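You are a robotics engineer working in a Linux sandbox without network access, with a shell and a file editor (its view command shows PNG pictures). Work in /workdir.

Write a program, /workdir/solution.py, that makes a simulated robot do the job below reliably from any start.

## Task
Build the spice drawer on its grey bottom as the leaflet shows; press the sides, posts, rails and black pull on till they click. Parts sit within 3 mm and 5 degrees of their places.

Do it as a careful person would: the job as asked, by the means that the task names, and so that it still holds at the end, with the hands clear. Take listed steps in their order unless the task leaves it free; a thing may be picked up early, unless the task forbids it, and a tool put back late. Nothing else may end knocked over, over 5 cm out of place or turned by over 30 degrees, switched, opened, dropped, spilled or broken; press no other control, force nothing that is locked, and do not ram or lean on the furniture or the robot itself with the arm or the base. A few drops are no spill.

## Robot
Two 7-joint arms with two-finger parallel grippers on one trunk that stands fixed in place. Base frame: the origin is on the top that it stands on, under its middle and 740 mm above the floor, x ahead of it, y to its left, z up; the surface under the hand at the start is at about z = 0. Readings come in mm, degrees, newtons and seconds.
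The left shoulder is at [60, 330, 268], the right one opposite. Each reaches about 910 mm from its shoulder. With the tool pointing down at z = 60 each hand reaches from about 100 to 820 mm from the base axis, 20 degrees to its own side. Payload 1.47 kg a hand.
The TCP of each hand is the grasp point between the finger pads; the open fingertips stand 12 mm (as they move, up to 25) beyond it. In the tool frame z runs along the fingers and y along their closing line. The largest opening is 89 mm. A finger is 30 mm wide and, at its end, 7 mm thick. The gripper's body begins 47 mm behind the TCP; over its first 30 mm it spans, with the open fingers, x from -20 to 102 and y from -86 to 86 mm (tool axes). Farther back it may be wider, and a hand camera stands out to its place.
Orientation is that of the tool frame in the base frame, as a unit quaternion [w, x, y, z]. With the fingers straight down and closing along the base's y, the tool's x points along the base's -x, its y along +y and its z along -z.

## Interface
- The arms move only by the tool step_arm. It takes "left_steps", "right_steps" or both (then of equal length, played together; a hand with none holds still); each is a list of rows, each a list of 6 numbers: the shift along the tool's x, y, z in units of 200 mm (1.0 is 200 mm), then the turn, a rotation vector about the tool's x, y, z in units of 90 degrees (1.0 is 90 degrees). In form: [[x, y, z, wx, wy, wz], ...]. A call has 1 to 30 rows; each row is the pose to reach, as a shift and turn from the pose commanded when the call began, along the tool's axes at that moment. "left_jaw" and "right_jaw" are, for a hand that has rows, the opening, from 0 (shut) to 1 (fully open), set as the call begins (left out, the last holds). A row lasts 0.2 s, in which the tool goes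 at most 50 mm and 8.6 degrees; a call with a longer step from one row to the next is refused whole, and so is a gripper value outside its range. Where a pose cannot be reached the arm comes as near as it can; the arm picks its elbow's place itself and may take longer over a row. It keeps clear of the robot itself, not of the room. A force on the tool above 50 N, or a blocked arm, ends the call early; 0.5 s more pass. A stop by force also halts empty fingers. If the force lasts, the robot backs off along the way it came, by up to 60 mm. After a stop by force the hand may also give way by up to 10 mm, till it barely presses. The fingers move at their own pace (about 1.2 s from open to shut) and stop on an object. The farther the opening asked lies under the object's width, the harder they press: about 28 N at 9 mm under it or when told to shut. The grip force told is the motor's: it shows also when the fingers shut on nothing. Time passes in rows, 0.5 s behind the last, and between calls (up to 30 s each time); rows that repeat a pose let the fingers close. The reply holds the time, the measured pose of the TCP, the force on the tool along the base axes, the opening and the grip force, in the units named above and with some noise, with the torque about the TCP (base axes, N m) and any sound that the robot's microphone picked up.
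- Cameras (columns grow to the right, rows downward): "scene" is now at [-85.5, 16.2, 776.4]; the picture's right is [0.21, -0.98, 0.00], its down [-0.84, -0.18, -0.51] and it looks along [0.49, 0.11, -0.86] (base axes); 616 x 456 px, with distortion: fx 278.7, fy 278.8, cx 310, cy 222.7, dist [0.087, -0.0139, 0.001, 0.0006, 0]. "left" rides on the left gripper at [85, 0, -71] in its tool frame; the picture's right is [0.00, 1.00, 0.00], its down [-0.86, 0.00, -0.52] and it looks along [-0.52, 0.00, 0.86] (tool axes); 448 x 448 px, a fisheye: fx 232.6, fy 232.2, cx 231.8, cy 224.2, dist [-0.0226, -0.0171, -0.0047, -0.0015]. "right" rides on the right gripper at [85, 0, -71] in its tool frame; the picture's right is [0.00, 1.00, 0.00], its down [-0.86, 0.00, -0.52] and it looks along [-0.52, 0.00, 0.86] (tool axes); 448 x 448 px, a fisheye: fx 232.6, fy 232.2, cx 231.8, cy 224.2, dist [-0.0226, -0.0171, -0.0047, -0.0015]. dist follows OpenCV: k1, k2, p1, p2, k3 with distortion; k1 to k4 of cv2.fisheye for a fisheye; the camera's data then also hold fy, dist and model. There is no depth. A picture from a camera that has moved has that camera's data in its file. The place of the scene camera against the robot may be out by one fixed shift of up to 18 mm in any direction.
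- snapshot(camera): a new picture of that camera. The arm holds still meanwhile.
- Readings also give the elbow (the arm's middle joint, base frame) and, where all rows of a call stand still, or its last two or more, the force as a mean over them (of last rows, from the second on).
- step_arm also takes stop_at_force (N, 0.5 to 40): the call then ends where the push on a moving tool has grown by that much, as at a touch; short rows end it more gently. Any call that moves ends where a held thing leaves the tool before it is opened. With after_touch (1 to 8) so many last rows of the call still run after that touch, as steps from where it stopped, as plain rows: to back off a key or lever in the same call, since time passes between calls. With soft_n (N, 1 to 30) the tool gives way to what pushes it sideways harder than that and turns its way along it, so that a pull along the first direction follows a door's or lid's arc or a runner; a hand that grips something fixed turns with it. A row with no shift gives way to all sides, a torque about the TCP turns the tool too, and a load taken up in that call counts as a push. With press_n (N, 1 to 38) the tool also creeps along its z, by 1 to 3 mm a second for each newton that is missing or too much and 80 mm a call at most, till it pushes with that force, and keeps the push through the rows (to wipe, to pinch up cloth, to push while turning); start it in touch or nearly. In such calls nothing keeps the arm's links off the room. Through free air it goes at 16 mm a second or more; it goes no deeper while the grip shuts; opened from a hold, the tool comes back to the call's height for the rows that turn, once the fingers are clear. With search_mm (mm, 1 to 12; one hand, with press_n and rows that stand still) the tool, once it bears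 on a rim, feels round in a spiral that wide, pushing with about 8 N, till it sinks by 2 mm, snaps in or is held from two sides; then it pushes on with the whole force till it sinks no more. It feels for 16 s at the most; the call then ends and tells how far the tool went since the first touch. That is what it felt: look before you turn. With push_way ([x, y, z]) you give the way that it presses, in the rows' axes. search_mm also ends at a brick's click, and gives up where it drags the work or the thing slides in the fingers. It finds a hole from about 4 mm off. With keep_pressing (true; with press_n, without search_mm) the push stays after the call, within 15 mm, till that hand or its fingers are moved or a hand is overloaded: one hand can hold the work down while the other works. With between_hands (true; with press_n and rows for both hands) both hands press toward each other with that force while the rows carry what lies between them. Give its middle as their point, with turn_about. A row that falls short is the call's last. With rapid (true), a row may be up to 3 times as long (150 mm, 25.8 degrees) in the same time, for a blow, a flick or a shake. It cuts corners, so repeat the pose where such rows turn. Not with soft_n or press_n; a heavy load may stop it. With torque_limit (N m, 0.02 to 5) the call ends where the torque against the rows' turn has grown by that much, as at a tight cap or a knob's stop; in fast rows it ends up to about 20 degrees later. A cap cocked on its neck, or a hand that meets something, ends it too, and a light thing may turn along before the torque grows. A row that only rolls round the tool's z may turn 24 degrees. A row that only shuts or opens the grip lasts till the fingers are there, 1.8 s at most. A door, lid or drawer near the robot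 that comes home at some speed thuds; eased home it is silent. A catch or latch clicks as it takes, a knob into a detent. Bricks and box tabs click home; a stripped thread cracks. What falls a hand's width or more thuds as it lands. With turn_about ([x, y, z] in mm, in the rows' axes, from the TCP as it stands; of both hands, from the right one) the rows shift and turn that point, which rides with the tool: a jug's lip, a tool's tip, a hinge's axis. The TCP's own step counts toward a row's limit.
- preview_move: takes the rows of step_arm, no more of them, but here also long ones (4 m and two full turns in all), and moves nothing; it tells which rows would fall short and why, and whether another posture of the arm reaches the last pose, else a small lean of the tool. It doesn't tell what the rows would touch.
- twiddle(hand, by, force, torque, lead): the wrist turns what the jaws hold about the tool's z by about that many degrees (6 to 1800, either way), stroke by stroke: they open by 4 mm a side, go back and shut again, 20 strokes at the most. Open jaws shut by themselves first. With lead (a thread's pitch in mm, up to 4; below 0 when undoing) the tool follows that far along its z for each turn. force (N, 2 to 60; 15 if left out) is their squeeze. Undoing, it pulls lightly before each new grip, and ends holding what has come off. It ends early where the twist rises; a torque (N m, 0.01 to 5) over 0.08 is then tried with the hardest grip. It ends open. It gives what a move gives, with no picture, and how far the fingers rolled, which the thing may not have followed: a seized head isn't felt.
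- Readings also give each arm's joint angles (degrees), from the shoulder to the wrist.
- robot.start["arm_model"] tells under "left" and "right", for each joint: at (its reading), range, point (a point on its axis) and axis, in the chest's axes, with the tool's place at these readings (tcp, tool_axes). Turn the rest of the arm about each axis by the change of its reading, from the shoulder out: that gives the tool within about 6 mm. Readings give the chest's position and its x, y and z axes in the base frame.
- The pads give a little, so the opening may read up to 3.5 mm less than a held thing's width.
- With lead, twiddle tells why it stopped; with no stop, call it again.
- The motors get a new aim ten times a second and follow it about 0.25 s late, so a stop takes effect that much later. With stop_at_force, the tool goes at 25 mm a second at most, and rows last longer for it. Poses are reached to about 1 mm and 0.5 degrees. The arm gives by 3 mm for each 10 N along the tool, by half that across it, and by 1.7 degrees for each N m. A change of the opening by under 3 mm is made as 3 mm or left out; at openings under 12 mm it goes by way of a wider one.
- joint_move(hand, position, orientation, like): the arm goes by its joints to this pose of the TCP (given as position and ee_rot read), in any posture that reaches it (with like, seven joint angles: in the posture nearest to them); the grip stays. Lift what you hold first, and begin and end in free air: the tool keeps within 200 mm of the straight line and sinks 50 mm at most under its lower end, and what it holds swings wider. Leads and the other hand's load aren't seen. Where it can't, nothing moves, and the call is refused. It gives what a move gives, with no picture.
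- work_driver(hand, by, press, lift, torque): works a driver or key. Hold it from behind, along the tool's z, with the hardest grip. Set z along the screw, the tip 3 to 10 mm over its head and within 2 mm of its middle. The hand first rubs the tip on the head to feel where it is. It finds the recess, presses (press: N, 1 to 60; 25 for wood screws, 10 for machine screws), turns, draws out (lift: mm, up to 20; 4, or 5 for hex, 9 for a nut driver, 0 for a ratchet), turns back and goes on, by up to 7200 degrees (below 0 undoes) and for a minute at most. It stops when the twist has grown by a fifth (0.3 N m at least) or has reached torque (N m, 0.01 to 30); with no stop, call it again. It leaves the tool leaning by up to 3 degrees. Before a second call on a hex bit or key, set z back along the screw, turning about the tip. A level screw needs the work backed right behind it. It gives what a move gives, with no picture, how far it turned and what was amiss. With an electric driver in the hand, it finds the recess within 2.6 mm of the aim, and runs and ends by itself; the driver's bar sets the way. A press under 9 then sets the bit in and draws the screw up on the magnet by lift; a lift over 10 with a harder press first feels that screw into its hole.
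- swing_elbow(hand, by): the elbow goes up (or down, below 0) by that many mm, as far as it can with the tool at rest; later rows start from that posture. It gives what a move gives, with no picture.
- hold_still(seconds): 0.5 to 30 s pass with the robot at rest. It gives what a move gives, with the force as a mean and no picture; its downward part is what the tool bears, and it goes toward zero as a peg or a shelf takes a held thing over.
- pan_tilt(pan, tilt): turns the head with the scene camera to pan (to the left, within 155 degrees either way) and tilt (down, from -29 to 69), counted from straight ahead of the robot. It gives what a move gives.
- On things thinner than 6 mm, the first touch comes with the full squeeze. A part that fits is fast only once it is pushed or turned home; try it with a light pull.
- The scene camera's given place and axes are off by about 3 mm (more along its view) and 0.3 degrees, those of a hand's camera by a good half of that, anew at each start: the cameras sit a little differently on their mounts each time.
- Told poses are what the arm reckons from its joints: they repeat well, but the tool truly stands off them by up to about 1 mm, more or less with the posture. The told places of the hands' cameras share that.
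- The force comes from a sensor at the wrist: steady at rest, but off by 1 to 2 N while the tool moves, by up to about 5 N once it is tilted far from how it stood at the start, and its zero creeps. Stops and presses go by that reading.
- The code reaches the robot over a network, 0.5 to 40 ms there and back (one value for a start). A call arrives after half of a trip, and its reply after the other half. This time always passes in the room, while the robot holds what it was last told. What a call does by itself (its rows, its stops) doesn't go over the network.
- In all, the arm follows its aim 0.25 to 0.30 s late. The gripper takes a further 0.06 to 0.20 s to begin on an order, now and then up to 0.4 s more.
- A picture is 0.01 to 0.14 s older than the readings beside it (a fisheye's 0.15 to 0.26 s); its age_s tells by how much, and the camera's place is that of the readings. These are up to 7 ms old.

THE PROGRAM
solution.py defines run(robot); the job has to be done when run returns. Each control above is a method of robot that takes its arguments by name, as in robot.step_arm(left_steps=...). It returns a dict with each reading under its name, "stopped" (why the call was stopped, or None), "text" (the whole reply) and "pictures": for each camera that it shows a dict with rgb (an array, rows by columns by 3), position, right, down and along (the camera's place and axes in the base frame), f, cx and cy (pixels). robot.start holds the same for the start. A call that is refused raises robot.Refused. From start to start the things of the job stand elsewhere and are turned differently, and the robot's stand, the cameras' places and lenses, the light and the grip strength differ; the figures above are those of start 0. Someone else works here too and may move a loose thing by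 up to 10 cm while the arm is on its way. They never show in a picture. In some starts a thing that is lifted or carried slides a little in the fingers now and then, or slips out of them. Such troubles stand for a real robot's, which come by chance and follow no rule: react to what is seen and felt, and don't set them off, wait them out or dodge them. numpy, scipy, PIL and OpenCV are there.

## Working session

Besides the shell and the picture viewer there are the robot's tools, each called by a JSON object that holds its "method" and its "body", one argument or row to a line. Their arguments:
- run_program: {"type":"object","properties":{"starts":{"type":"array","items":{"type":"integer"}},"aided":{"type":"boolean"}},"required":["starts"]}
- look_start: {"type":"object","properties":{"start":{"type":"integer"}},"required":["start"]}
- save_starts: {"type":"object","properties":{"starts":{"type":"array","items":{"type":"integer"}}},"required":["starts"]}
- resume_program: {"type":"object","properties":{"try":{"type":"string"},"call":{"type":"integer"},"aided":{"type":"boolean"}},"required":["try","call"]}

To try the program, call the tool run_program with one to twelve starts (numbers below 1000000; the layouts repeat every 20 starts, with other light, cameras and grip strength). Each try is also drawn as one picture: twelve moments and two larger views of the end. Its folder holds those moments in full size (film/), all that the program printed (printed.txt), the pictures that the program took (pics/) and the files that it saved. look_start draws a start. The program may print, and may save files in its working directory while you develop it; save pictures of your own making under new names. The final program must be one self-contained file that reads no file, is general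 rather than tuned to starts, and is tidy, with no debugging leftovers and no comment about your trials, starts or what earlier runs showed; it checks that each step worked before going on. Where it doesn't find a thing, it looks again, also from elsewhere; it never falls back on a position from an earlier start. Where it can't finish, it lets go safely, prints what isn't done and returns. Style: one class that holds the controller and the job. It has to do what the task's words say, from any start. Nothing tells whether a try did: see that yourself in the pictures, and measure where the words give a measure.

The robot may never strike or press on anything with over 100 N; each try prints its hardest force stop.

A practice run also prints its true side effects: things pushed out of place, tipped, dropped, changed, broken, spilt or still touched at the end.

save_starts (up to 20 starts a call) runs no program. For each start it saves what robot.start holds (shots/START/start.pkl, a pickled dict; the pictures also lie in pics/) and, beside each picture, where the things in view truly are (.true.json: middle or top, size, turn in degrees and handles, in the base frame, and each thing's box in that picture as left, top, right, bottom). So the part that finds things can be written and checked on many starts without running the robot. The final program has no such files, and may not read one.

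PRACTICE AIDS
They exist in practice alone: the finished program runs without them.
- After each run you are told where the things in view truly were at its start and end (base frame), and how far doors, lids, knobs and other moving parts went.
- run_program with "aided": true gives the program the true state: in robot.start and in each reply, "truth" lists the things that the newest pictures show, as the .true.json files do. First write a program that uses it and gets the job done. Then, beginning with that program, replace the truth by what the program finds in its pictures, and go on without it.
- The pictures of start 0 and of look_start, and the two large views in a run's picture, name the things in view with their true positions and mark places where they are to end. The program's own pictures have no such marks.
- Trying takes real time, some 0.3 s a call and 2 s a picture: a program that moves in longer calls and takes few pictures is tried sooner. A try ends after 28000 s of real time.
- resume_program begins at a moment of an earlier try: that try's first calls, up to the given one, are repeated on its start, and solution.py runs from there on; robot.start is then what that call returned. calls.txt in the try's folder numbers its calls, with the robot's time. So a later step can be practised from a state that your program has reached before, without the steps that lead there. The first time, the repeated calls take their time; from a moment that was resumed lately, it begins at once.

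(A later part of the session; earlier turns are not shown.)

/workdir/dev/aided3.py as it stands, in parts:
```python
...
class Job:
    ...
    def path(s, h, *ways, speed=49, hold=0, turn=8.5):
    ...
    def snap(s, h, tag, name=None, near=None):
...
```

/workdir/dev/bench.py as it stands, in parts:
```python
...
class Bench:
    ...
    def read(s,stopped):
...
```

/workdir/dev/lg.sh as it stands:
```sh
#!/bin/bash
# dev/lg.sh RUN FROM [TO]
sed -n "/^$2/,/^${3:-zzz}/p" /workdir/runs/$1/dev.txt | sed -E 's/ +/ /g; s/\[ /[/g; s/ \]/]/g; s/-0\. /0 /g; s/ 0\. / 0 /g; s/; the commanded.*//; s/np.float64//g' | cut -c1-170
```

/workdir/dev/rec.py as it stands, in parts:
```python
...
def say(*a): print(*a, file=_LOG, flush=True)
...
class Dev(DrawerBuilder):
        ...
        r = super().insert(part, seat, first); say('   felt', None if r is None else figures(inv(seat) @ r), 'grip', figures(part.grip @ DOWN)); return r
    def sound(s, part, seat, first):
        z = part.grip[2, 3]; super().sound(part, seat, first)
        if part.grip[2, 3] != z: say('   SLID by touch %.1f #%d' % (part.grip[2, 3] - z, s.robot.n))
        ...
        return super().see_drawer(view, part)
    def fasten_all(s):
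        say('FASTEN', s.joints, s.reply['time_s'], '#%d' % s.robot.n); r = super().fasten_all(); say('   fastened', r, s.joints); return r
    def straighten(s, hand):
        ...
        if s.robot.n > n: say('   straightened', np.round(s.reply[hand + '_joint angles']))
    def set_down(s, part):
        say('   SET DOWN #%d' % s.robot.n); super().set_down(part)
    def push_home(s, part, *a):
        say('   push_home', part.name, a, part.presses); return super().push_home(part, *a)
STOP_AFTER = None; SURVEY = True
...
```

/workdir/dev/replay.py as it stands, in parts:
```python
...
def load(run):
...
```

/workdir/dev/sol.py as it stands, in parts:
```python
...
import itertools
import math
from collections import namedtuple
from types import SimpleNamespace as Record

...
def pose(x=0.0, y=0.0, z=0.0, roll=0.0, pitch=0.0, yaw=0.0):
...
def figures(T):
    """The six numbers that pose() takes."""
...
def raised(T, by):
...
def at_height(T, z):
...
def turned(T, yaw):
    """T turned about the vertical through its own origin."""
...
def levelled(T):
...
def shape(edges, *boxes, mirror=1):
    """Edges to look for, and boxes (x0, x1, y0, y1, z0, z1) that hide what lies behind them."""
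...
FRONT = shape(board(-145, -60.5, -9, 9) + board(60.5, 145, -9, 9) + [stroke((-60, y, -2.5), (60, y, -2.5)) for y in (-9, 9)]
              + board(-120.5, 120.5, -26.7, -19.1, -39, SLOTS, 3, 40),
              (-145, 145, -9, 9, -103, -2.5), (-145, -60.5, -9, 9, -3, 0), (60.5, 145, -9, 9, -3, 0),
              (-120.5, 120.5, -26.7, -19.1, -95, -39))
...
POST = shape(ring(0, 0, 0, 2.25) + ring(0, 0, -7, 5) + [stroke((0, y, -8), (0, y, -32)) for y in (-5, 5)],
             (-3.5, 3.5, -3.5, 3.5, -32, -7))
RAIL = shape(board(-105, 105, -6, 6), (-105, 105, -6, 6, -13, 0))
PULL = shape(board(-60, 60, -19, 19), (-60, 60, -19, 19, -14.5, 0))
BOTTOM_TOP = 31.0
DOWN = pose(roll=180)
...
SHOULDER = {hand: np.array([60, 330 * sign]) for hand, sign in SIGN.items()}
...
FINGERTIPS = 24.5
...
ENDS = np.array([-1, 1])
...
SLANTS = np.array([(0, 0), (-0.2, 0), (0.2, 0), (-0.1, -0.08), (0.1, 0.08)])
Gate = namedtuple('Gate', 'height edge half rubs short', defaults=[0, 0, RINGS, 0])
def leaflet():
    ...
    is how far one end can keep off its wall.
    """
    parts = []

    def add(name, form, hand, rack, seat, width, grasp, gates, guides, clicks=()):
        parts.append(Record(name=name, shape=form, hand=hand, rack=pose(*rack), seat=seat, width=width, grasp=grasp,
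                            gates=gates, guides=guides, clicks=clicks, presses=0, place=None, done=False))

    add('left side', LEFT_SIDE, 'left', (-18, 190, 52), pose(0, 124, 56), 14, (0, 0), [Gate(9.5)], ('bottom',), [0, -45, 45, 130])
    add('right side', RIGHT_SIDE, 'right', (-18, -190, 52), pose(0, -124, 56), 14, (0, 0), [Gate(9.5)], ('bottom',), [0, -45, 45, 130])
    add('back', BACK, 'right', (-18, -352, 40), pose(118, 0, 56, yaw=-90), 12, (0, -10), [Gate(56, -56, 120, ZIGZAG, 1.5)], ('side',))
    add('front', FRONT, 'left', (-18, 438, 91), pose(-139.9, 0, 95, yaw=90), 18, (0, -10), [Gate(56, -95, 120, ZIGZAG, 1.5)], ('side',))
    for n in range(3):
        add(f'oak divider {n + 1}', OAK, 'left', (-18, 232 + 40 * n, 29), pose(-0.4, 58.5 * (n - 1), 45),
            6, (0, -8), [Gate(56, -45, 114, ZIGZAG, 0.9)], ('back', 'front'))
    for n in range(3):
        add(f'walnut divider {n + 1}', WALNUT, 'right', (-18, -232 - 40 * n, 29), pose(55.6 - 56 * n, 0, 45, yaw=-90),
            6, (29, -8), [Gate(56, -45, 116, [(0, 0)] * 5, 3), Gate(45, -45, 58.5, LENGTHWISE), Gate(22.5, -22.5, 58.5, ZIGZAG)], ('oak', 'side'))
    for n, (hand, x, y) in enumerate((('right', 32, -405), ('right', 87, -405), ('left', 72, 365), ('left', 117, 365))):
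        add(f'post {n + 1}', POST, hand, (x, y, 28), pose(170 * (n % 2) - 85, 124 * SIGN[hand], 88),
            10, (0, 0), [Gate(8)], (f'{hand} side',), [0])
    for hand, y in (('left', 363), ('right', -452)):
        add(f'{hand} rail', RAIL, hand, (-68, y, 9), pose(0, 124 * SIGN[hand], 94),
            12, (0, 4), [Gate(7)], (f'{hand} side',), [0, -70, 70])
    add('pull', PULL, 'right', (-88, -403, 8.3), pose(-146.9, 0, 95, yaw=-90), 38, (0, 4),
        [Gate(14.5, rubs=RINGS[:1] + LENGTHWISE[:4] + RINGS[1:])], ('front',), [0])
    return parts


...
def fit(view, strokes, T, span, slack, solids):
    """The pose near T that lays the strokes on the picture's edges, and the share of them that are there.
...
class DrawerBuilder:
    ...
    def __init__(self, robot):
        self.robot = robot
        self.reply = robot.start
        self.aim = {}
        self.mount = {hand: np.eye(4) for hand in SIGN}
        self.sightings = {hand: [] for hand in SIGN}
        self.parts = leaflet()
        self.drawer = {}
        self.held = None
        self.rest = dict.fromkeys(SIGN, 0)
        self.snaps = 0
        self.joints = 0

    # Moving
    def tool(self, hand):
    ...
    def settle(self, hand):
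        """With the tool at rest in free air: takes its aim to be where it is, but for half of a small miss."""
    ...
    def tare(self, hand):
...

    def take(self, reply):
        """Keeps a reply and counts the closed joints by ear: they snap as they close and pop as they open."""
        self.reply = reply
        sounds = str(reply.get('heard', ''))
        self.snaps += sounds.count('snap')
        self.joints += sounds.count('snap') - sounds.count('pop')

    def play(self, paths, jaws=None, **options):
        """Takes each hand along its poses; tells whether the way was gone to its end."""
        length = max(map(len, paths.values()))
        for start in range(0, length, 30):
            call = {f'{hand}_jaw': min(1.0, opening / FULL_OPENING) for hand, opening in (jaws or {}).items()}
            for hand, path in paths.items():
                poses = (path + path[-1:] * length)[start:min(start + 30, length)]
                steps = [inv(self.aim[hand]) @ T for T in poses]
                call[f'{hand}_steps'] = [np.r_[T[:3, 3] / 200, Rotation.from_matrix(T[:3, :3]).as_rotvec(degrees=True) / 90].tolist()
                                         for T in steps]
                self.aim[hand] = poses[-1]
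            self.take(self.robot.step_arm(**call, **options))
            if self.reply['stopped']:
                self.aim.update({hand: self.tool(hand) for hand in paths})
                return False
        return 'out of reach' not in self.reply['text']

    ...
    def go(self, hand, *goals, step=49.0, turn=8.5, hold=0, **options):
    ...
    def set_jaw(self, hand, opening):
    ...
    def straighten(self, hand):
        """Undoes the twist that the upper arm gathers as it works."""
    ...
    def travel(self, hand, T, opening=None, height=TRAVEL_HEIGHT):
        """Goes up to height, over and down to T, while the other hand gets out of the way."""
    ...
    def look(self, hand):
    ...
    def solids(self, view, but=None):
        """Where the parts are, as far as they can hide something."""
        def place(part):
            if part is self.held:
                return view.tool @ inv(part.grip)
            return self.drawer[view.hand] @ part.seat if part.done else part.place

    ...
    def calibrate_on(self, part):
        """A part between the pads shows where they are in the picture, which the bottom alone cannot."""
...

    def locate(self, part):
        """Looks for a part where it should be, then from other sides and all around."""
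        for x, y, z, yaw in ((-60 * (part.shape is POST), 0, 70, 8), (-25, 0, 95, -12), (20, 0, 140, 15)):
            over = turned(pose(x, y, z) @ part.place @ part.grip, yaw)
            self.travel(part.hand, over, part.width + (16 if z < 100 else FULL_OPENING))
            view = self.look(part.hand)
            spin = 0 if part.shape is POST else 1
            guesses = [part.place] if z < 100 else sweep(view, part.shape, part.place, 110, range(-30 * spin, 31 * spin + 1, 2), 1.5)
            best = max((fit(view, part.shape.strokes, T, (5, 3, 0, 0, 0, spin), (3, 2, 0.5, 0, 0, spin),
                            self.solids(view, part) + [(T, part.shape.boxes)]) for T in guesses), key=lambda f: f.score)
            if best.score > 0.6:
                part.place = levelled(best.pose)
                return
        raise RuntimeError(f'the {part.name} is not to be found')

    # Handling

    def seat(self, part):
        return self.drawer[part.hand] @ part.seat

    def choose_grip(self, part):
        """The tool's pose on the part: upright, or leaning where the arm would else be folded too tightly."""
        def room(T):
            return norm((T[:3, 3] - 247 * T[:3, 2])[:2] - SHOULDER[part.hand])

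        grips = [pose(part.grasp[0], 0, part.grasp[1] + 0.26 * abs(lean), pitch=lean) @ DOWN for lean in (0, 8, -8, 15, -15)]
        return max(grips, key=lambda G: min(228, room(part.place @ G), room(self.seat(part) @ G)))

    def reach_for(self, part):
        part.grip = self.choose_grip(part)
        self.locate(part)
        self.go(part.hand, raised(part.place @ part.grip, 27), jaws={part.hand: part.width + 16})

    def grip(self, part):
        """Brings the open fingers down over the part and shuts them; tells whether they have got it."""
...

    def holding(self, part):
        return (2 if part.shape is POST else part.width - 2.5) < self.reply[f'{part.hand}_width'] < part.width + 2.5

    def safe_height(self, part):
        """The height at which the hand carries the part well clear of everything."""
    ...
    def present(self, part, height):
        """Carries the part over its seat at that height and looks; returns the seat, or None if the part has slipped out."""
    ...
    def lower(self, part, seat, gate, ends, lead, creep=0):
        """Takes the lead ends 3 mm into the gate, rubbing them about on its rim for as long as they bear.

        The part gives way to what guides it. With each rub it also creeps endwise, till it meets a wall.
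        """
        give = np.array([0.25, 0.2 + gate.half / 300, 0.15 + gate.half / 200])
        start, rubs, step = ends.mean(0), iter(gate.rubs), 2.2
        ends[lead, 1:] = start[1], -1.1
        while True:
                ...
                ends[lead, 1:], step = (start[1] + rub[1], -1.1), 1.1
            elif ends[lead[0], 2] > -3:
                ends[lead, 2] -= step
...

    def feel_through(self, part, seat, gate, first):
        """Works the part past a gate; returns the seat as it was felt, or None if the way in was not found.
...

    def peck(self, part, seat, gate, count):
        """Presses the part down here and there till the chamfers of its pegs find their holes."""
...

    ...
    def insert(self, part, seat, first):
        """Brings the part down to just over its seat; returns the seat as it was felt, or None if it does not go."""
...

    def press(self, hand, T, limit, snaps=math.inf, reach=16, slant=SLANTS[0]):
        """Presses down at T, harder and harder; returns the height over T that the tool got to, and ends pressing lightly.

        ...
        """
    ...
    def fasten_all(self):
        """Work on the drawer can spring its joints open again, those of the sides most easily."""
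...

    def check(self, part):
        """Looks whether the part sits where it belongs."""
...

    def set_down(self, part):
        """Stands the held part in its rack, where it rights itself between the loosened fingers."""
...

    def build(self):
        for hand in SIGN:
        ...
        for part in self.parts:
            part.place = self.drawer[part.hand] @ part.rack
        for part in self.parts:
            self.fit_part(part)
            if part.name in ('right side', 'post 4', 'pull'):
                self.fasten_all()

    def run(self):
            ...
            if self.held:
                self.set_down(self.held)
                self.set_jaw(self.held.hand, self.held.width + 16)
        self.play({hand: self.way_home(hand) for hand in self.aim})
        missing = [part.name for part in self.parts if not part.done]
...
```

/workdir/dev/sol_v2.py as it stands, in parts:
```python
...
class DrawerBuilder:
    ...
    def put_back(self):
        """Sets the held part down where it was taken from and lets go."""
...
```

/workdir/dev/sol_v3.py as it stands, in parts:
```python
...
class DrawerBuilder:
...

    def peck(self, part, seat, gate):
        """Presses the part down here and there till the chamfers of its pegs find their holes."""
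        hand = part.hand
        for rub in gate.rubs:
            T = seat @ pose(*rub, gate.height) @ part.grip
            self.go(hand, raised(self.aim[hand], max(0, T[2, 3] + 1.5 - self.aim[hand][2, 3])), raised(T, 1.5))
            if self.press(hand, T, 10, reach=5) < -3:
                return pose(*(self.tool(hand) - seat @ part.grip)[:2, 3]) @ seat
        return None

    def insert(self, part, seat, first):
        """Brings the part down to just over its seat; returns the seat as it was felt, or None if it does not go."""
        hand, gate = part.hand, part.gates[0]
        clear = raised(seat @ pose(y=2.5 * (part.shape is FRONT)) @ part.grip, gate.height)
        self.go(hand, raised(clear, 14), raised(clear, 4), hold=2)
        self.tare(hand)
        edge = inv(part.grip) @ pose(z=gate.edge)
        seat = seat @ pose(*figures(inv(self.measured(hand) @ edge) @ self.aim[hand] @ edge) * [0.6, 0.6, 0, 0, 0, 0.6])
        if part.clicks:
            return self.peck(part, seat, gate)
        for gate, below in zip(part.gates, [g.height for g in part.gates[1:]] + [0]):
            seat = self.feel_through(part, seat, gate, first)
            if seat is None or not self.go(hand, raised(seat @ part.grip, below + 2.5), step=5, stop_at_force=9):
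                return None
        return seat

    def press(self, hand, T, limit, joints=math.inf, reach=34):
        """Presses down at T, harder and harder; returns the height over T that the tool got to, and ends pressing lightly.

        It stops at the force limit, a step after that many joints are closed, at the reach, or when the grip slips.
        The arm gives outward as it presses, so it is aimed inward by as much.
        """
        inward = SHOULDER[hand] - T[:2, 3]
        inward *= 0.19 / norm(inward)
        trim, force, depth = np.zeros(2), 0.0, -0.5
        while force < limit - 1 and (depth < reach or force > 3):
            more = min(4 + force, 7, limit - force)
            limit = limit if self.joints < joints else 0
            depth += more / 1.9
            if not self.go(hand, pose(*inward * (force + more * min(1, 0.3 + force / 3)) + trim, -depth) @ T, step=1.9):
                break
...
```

View /workdir/v/a.png

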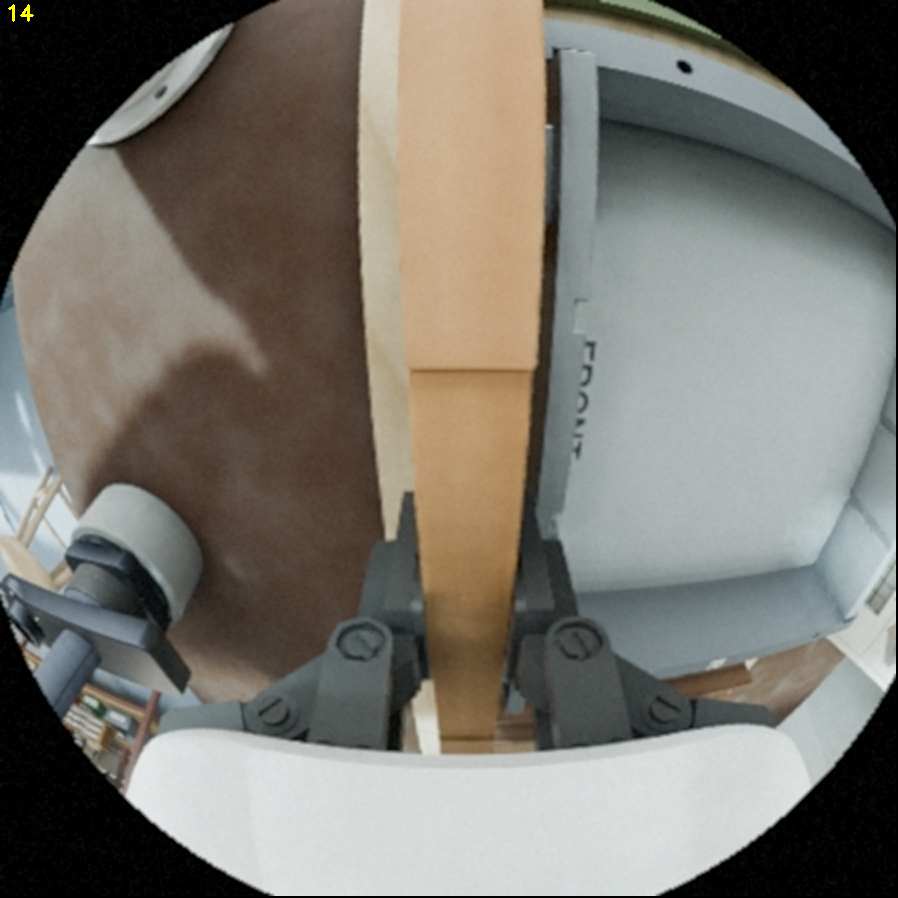

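```bash
cd /workdir; dev/lg.sh 025_start45 "front" "oak divider 1" | grep -E "fit |SLID|felt|TRUE|SET" | cut -c1-110;  dev/lg.sh 025_start45 "front" "oak divider 1" | sed -n '/SLID/,/STOP/p' | cut -c1-120; python - <<'E'
import sys; sys.path.insert(0,'/workdir/dev')
from replay import *
s,c=load('025_start45')
for i in range(140,152):
    n,k,o=c[i]
    if n=='step_arm': print(i+1,o['left_position'],o['left_force'],o['left_torque'])
    else: print([(t['name'][:11], t['centre'], t['yaw'], t['tilt']) for t in o['truth'] if 'drawer' in t['name']])
E
```

```text
 fit <genexpr> [-0.08 -0.85 0.19 0 0. -0.15] 0.73 124
 TRUE oak drawer front [-0.5 -8.6 -51.6] tilt 1
 fit see_drawer [-0.99 0.7 -0.06 0 0 0.61] 0.75 147
 fit see_drawer [-0.19 -0.22 0.01 0 0. -0.06] 0.76 86
 felt None grip [-0.06 0 -10.23 0 -0.01 0.]
 TRUE oak drawer front [-0.4 -8.3 -51.7] tilt 1
 fit see_drawer [-1.23 0.97 0.52 0 0.01 -0.2] 0.74 148
 fit see_drawer [-0.13 -0.17 0.02 0 0. -0.05] 0.74 87
 SLID by touch 8.6 #151
 felt None grip [-0.06 0 -1.6 0 -0.01 0.]
 TRUE oak drawer front [3.1 -8.6 -42.7] tilt 12
 fit see_drawer [0.55 -0.1 0.33 0 0 0.05] 0.72 151
 fit see_drawer [-0.13 -0.17 0 0. 0 -0.03] 0.70 87
 felt None grip [-0.06 0 -1.6 0 -0.01 0.]
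 SET DOWN #173
 TRUE oak drawer front [-1.2 -8.6 -50.6] tilt 0
 fit see_drawer [0.5 -0.12 0.51 0 0 -0.18] 0.75 143
 fit see_drawer [-0.15 -0.12 0.01 0 0. -0.04] 0.75 85
 felt None grip [-0.17 0 -11.75 0 -0.99 0.]
 TRUE oak drawer front [-0.1 -8.2 -51.4] tilt 1
 fit see_drawer [-0.73 0.24 0.39 0 0. 0.07] 0.76 149
 fit see_drawer [-0.15 -0.12 0.01 0 0. -0.03] 0.77 87
 felt [0. -0.85 0 0. 0 0.07] grip [-0.23 0 -11.85 0 -1.27 0.]
 fit see_drawer [1.68 -0.16 -0.68 0.01 0.01 -0.38] 0.77 247
 fit see_drawer [0.14 -0.06 0.01 0 0 -0.] 0.78 58
 fit check [0.01 0.09 -0.52 0 0.07 -0.04] 0.78 128
 SLID by touch 8.6 #151
 #152 g56 aim 1.5 0.0 0.0 -1.1 6.0 | is 0.8 0.0 0.2 -1.0 5.4 | F 0.1 0.1 0.1 0.1 -0.1
 #153 g56 aim 1.5 0.0 0.0 -3.3 6.0 | is 1.0 0.5 0.7 -2.9 5.9 | F 0.3 -0.0 -0.1 0.3 -0.2
 #154 g56 aim -0.1 0.0 0.0 -3.3 -1.1 | is 0.1 0.3 0.5 -3.4 -1.4 | F -0.3 0.0 0.0 -0.2 0.4
 #155 g56 aim -0.2 0.0 0.0 -3.3 -3.3 | is -0.2 -0.0 0.1 -3.1 -2.8 | F -0.3 0.1 0.2 -0.3 0.3
 STOP stopped in row 10 (left hand): the force on the tool changed by as much as was asked
141 [232.4, 118.6, 133.5] [1.9, -2.5, -7.4] [-0.12, -0.03, -0.17]
142 [232.1, 119.5, 197.3] [0.2, -0.2, -5.1] [0.04, 0.04, 0.0]
143 [211.9, 119.3, 207.5] [0.1, -0.2, -5.2] [0.03, 0.03, 0.01]
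[('drawer back', [491.0, 120.0, 59.0], -90.0, 0), ('oak drawer ', [220.0, 120.0, 166.0], -83.0, 1), ('left drawer', [373.0, 244.0, 56.0], -90.0, 1), ('right drawe', [373.0, -4.0, 54.0], -90.0, 0)]
145 [228.5, 124.3, 193.0] [-0.1, 0.2, -5.1] [-0.02, -0.01, 0.0]
146 [228.7, 123.4, 190.4] [-0.2, 0.0, -5.1] [0.0, -0.01, 0.01]
147 [228.5, 123.2, 187.9] [-0.1, 0.1, -5.0] [0.0, -0.01, 0.0]
148 [228.4, 123.4, 185.4] [0.2, 0.1, -5.0] [-0.02, 0.04, 0.01]
149 [228.5, 123.5, 182.8] [0.2, -0.3, -4.8] [0.06, 0.05, 0.01]
150 [228.4, 122.8, 180.7] [-0.1, -0.2, -4.0] [0.01, 0.0, 0.01]
151 [228.3, 123.0, 185.5] [0.0, -0.1, -5.0] [0.02, 0.02, 0.0]
152 [231.0, 118.7, 183.1] [-0.2, 0.0, -5.0] [0.01, -0.01, 0.0]
```

```bash
cd /workdir; python - <<'E'
p='dev/sol.py'; s=open(p).read()
def rep(a,b,n=1):
    global s
    assert s.count(a)==n,(a,s.count(a))
    s=s.replace(a,b)
def between(a,b,new):
    global s
    i=s.index(a); j=s.index(b,i)
    s=s[:i]+new+s[j:]
rep("clicks=clicks, presses=0, place=None, done=False))","clicks=clicks, home=None, place=None, done=False))")
rep("ZIGZAG, 1.5)], ('side',))","ZIGZAG, 1.1)], ('side',))",2)
rep("[0, -45, 45, 130])","[0, 130, -45, 45])",2)
rep("""        self.snaps = 0
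        self.joints = 0
""","""        self.heard = []
""")
between("    def take(self","    def play(self",'''    def take(self, reply):
        self.reply = reply
        self.heard += re.findall('snap|pop', str(reply.get('heard', '')))

    def joints(self):
        """How many joints are closed: they snap as they close and pop as they spring open."""
        return self.heard.count('snap') - self.heard.count('pop')

''')
rep("import math\n","import math\nimport re\n")
between("    def locate(self","    # Handling",'''    def locate(self, part):
        """Looks for a part in its rack, from a second side if need be; tells whether it is there."""
        fits, spin = [], part.shape is not POST
        for x, z, yaw in ((0 if spin else -60, 70, 8), (-25, 95, -12)):
            self.travel(part.hand, turned(pose(x, 0, z) @ part.home @ part.grip, yaw), part.width + 16)
            view = self.look(part.hand)
            fits.append(fit(view, part.shape.strokes, part.home, (5, 3, 0, 0, 0, spin), (3, 2, 0.5, 0, 0, spin),
                            self.solids(view, part) + [(part.home, part.shape.boxes)]))
            if fits[-1].score > 0.6:
                break
        best = max(fits, key=lambda f: f.score)
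        if best.score > 0.45:
            part.home = part.place = levelled(best.pose)
        return best.score > 0.45

''')
between("    def reach_for(self","    def holding(self",'''    def grip(self, part, place):
        """Brings the open fingers over the part at that place and shuts them; tells whether they have got it."""
        hand, T = part.hand, place @ part.grip
        if self.go(hand, T, step=5, stop_at_force=8):
            self.set_jaw(hand, 0)
        if not self.holding(part):
            self.set_jaw(hand, part.width + 16)
            self.go(hand, raised(T, 40))
            return False
        slip = figures(inv(place) @ pose(*self.tool(hand)[:3, 3] - T[:3, 3]) @ place)
        self.held, part.grip = part, pose(slip[0], 0, slip[2]) @ part.grip
        return True

    def pick(self, part):
        """Takes the part out of its rack."""
        hand = part.hand
        self.straighten(hand)
        part.grip = self.choose_grip(part)
        if not self.locate(part):
            return False
        self.go(hand, raised(part.home @ part.grip, 27))
        if not self.grip(part, part.home):
            return False
        self.go(hand, raised(self.aim[hand], 16), step=8)
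        if len(self.sightings[hand]) == 3 and self.holding(part):
            self.calibrate_on(part)
        return True

''')
rep("min(228, room(part.place @ G)","min(228, room(part.home @ G)")
rep("elif ends[lead[0], 2] > -3:","elif ends[lead[0], 2] > -4.5:")
rep("Takes the lead ends 3 mm into","Takes the lead ends 5 mm into")
between("    def peck(self","    def press(self",'''    def peck(self, part, seat, gate):
        """Presses the part down here and there till its chamfers find their way in; returns the seat as it was felt."""
        hand = part.hand
        for rub in gate.rubs:
            T = seat @ pose(*rub, gate.height) @ part.grip
            self.go(hand, raised(self.aim[hand], max(0, T[2, 3] + 1.5 - self.aim[hand][2, 3])), raised(T, 1.5))
            if norm(self.load(hand)[:3]) > 4 or not self.holding(part):
                break
            if self.press(hand, T, 10, reach=0.75 * gate.height) < -0.62 * gate.height:
                return pose(*(self.tool(hand) - seat @ part.grip)[:2, 3]) @ seat
        return None

    def sound(self, part, rim):
        """Lowers the part step by step to just over a rim. If it has slid down in the pads, it touches early."""
        hand, T = part.hand, rim @ part.grip
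        self.go(hand, raised(T, 21), hold=2)
        self.settle(hand)
        self.tare(hand)
        for height in np.linspace(18, 3, 7):
            self.go(hand, raised(T, height))
            force = self.load(hand)[2]
            if force > 0.9:
                slid = self.tool(hand)[2, 3] - T[2, 3] + 0.2 * force
                part.grip = raised(part.grip, slid)
                self.go(hand, raised(T, slid + 4), hold=1)
                break
        self.settle(hand)
        self.tare(hand)

    def insert(self, part, seat, first):
        """Brings the part down to just over its seat; returns the seat as it was felt, or None if it does not go."""
        self.sound(part, seat @ pose(-3 * ENDS[first], 2.5 * (part.shape is FRONT), part.gates[0].height))
        if part.clicks:
            return self.peck(part, seat, part.gates[0])
        for gate, below in zip(part.gates, [g.height for g in part.gates[1:]] + [0]):
            seat = self.feel_through(part, seat, gate, first) if self.holding(part) else None
            if seat is None or not self.go(part.hand, raised(seat @ part.grip, below + 2.5), step=5, stop_at_force=7):
                return None
        return seat

''')
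between("    def press(self","    def check(self",'''    def press(self, hand, T, limit, reach=16, slant=SLANTS[0], listen=False):
        """Presses down at T, harder and harder; returns the height over T that the tool got to, and ends pressing lightly.

        It stops at the force limit, at the reach, when the grip slips, or, if it listens, at a snap.
        The arm gives outward as it presses, so it is aimed inward by as much.
        """
        inward = SHOULDER[hand] - T[:2, 3]
        inward = inward * 0.19 / norm(inward) + slant / 6.7
        trim, force, depth, since = np.zeros(2), 0.0, -0.5, len(self.heard)
        while force < limit - 1 and (depth < reach or force > 3) and depth < reach + limit / 1.9 + 4:
            more = min(4 + force, 7, limit - force)
            depth += more / 1.9
            if not self.go(hand, pose(*inward * (force + more * min(1, 0.3 + force / 3)) + trim, -depth) @ T, step=1.9):
                break
            load = self.load(hand)
            slipping = force > 12 and load[2] < force + 0.2 * more - 0.5
            trim, force = trim + 0.08 * (load[:2] + slant * load[2]), max(load[2], 0.0)
            if slipping or listen and self.heard[since:][-1:] == ['snap']:
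                break
        height = self.tool(hand)[2, 3]
        if force > 5:
            self.go(hand, pose(*inward * 4 + trim / 2) @ at_height(T, height - 2), step=4)
        return height - T[2, 3]

    def push_home(self, part, force):
        """Presses a part on with the shut fingertips, which take more force than the grip does; tells whether it snapped.

        For as long as it springs open again, it is pressed at other spots and slants.
        """
        hand, since = part.hand, len(self.heard)
        lean = pose(*-part.grip[:3, 3]) @ part.grip
        tips = pose(z=FINGERTIPS + 15 * abs(lean[2, 0]) + 5) @ lean
        covered = any(p.done and p.shape is RAIL and p.guides == (part.name,) for p in self.parts)
        spots = [x for x in part.clicks if x > 120 or not covered]
        for x, slant in itertools.islice(zip(itertools.cycle(spots), itertools.cycle(SLANTS)), 8):
            T = part.place @ pose(x, 7 if part.shape is PULL else 0) @ tips
            near, latest = norm((self.aim[hand] - T)[:2, 3]) < 10, len(self.heard)
            self.travel(hand, raised(T, 4), 0, height=0 if near else BOTTOM_TOP + 135)
            self.tare(hand)
            self.press(hand, T, force, slant=slant, listen=True)
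            self.go(hand, raised(T, 6), hold=2)
            if self.heard[latest:][-1:] != ['pop'] or part.shape is RAIL or part.shape is PULL:
                break
        return 'snap' in self.heard[since:]

    def fasten(self):
        """Presses on again whatever has sprung open as the work went on; tells whether all joints are closed.

        The sides spring open most easily and are tried first. Each round presses harder and takes in more parts.
        """
        fastened = [part for part in self.parts if part.done and part.clicks]
        railed = [part.hand for part in fastened if part.shape is RAIL]
        sides = [part for part in fastened if 'bottom' in part.guides]
        posts = [part for part in fastened if part.shape is POST and part.hand not in railed]
        tops = [part for part in fastened if part.shape is RAIL or part.shape is PULL]
        for parts, force in ((sides, 14), (posts, 18), (sides, 20), (tops, 45), (sides, 14), (posts, 35), (sides, 32), (sides, 20)):
            for part in parts:
                if self.joints() < len(fastened):
                    self.push_home(part, force)
        return self.joints() >= len(fastened)

''')
between("    def set_down(self","    def build(self",'''    def put_back(self, part):
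        """Stands the held part in its rack again and lets go."""
        hand, rim = part.hand, min(12, part.gates[0].height)
        self.travel(hand, raised(part.home @ part.grip, rim + 50), height=self.safe_height(part) + 25)
        self.sound(part, part.home @ pose(0, 3.5, rim))
        self.peck(part, part.home, Gate(rim))
        self.go(hand, raised(part.home @ part.grip, -4), step=3, stop_at_force=6)
        self.let_go(part, part.home)

    def let_go(self, part, place):
        self.set_jaw(part.hand, part.width + 14)
        self.held, part.place = None, place
        self.go(part.hand, raised(self.aim[part.hand], 40))

    def bring_in(self, part, first):
        """Takes the held part to its seat, presses it down and lets go; tells whether it got there."""
        hand = part.hand
        for first, height in ((first, self.safe_height(part)), (1 - first, 0)):
            seen = self.present(part, height) if self.holding(part) else None
            if seen is None:
                return False
            seat = self.insert(part, seen, first)
            if seat is not None:
                self.go(hand, raised(seat @ part.grip, 1.5))
                self.press(hand, raised(seat @ part.grip, 0.5), 18 if part.clicks else 5, listen='bottom' in part.guides)
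                self.let_go(part, seat)
                return True
            jammed = self.reply['stopped']
            self.go(hand, at_height(self.aim[hand], (seen @ part.grip)[2, 3] + part.gates[0].height + 24), step=8)
            if jammed:
                break
        return False

    def fit_part(self, part):
        for attempt in range(6):
            if self.pick(part) and self.bring_in(part, 1 - attempt % 2):
                part.done = self.check(part)
                if part.done and (part.shape is RAIL or part.shape is PULL):
                    part.done = any(self.push_home(part, 45) for _ in range(2))
                if part.done:
                    return
            if self.held and self.holding(part):
                self.put_back(part)
            else:
                self.held = None
                self.retrieve(part)
            self.fasten()
        raise RuntimeError(f'the {part.name} does not go in')

    def retrieve(self, part):
        raise RuntimeError(f'the {part.name} is lost')

''')
rep("""            part.place = self.drawer[part.hand] @ part.rack
""","""            part.home = part.place = self.drawer[part.hand] @ part.rack
""")
rep("""                self.fasten_all()
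""","""                self.fasten()
        if self.joints() < sum(bool(part.clicks) for part in self.parts):
            raise RuntimeError('a joint does not stay closed')
""")
rep("""                self.set_down(self.held)
                self.set_jaw(self.held.hand, self.held.width + 16)
""","""                self.put_back(self.held)
""")
rep("""            return self.drawer[view.hand] @ part.seat if part.done else part.place""","""            return self.drawer[view.hand] @ part.seat if part.done else part.place""")
rep("12, (0, 4), [Gate(7)], (f'{hand} side',), [0, -70, 70])","12, (0, 4), [Gate(7)], (f'{hand} side',), [0])")
open(p,'w').write(s)

p='dev/rec.py'; s=open(p).read()
rep("""    def sound(s, part, seat, first):
        z = part.grip[2, 3]; super().sound(part, seat, first)""","""    def sound(s, part, rim):
        z = part.grip[2, 3]; super().sound(part, rim)""")
rep("""    def fasten_all(s):
        say('FASTEN', s.joints, s.reply['time_s'], '#%d' % s.robot.n); r = super().fasten_all(); say('   fastened', r, s.joints); return r""",
"""    def fasten(s):
        say('FASTEN', s.joints(), s.reply['time_s'], '#%d' % s.robot.n); r = super().fasten(); say('   fastened', r, s.joints()); return r
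    def check(s, part):
        part.done = True; r = super().check(part); part.done = False
        if not r: say('   CHECK FAILED')
        return r""")
rep("""    def set_down(s, part):
        say('   SET DOWN #%d' % s.robot.n); super().set_down(part)""","""    def put_back(s, part):
        say('   SET DOWN #%d' % s.robot.n); super().put_back(part)""")
rep("part.name, a, part.presses)","part.name, a, 0)")
rep("""        part.done = True; r = super().check(part); part.done = False
""","""        r = super().check(part)
""")
open(p,'w').write(s)
E
sed -n '/def check/,/def put_back/p' dev/sol.py; sed -n '/def solids/,/def find_bottom/p' dev/sol.py
```

```text
    def check(self, part):
        """Looks whether the part sits where it belongs."""
        for rise, yaw in ((75, 8), (110, -10)):
            self.travel(part.hand, turned(raised(self.seat(part) @ part.grip, rise), yaw), part.width + 14, height=0)
            view = self.look(part.hand)
            seat = self.see_drawer(view, part)
            if seat is not None:
                f = fit(view, part.shape.strokes, seat, (2, 2, 0, 0, 0, 0), (1.5, 1.5, 1, 0, 0.5, 0.4), self.solids(view))
                if f.score > 0.5 and norm(f.pose[:3, 3] - seat[:3, 3]) < 3:
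                    return True
        return False

    def put_back(self, part):
    def solids(self, view, but=None):
        """Where the parts are, as far as they can hide something."""
        def place(part):
            if part is self.held:
                return view.tool @ inv(part.grip)
            return self.drawer[view.hand] @ part.seat if part.done else part.place

        return [(place(part), part.shape.boxes) for part in self.parts if part is not but]

    def find_bottom(self):
```

```bash
cd /workdir; python - <<'E'
p='dev/sol.py'; s=open(p).read()
def rep(a,b,n=1):
    global s
    assert s.count(a)==n,(a,s.count(a))
    s=s.replace(a,b)
def between(a,b,new):
    global s
    i=s.index(a); j=s.index(b,i)
    s=s[:i]+new+s[j:]
between("    def fit_part(self","            if self.held and self.holding(part):\n                self.put_back",'''    def fit_part(self, part):
        for attempt in range(6):
            since = len(self.heard)
            if self.pick(part) and self.bring_in(part, 1 - attempt % 2):
                if part.clicks:
                    part.done = 'snap' in self.heard[since:] or any(self.push_home(part, 45) for _ in range(2))
                else:
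                    part.done = self.check(part)
                if part.done:
                    return
''')
open(p,'w').write(s)
E
cat dev/sol.py dev/rec.py > solution.py; python - <<'E'
src=open('/workdir/solution.py').read(); compile(src,'s','exec')
import re
names=set(re.findall(r'self\.(\w+)\(',src)); defs=set(re.findall(r'def (\w+)',src)); print(names-defs)
E
sed -n '/def build/,$p' dev/sol.py
```

```text
set()
    def build(self):
        for hand in SIGN:
            self.unwind(hand, self.parking(hand))
        self.find_bottom()
        for hand in ('right', 'left'):
            self.calibrate(hand)
        for part in self.parts:
            part.home = part.place = self.drawer[part.hand] @ part.rack
        for part in self.parts:
            self.fit_part(part)
            if part.name in ('right side', 'post 4', 'pull'):
                self.fasten()
        if self.joints() < sum(bool(part.clicks) for part in self.parts):
            raise RuntimeError('a joint does not stay closed')

    def run(self):
        try:
            self.build()
        except (RuntimeError, self.robot.Refused) as trouble:
            print(f'Stopped: {trouble}.')
            if self.held:
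                self.put_back(self.held)
        self.play({hand: self.way_home(hand) for hand in self.aim})
        missing = [part.name for part in self.parts if not part.done]
        print('Not done: ' + ', '.join(missing) if missing else 'The drawer is built.')


def run(robot):
    DrawerBuilder(robot).run()
```

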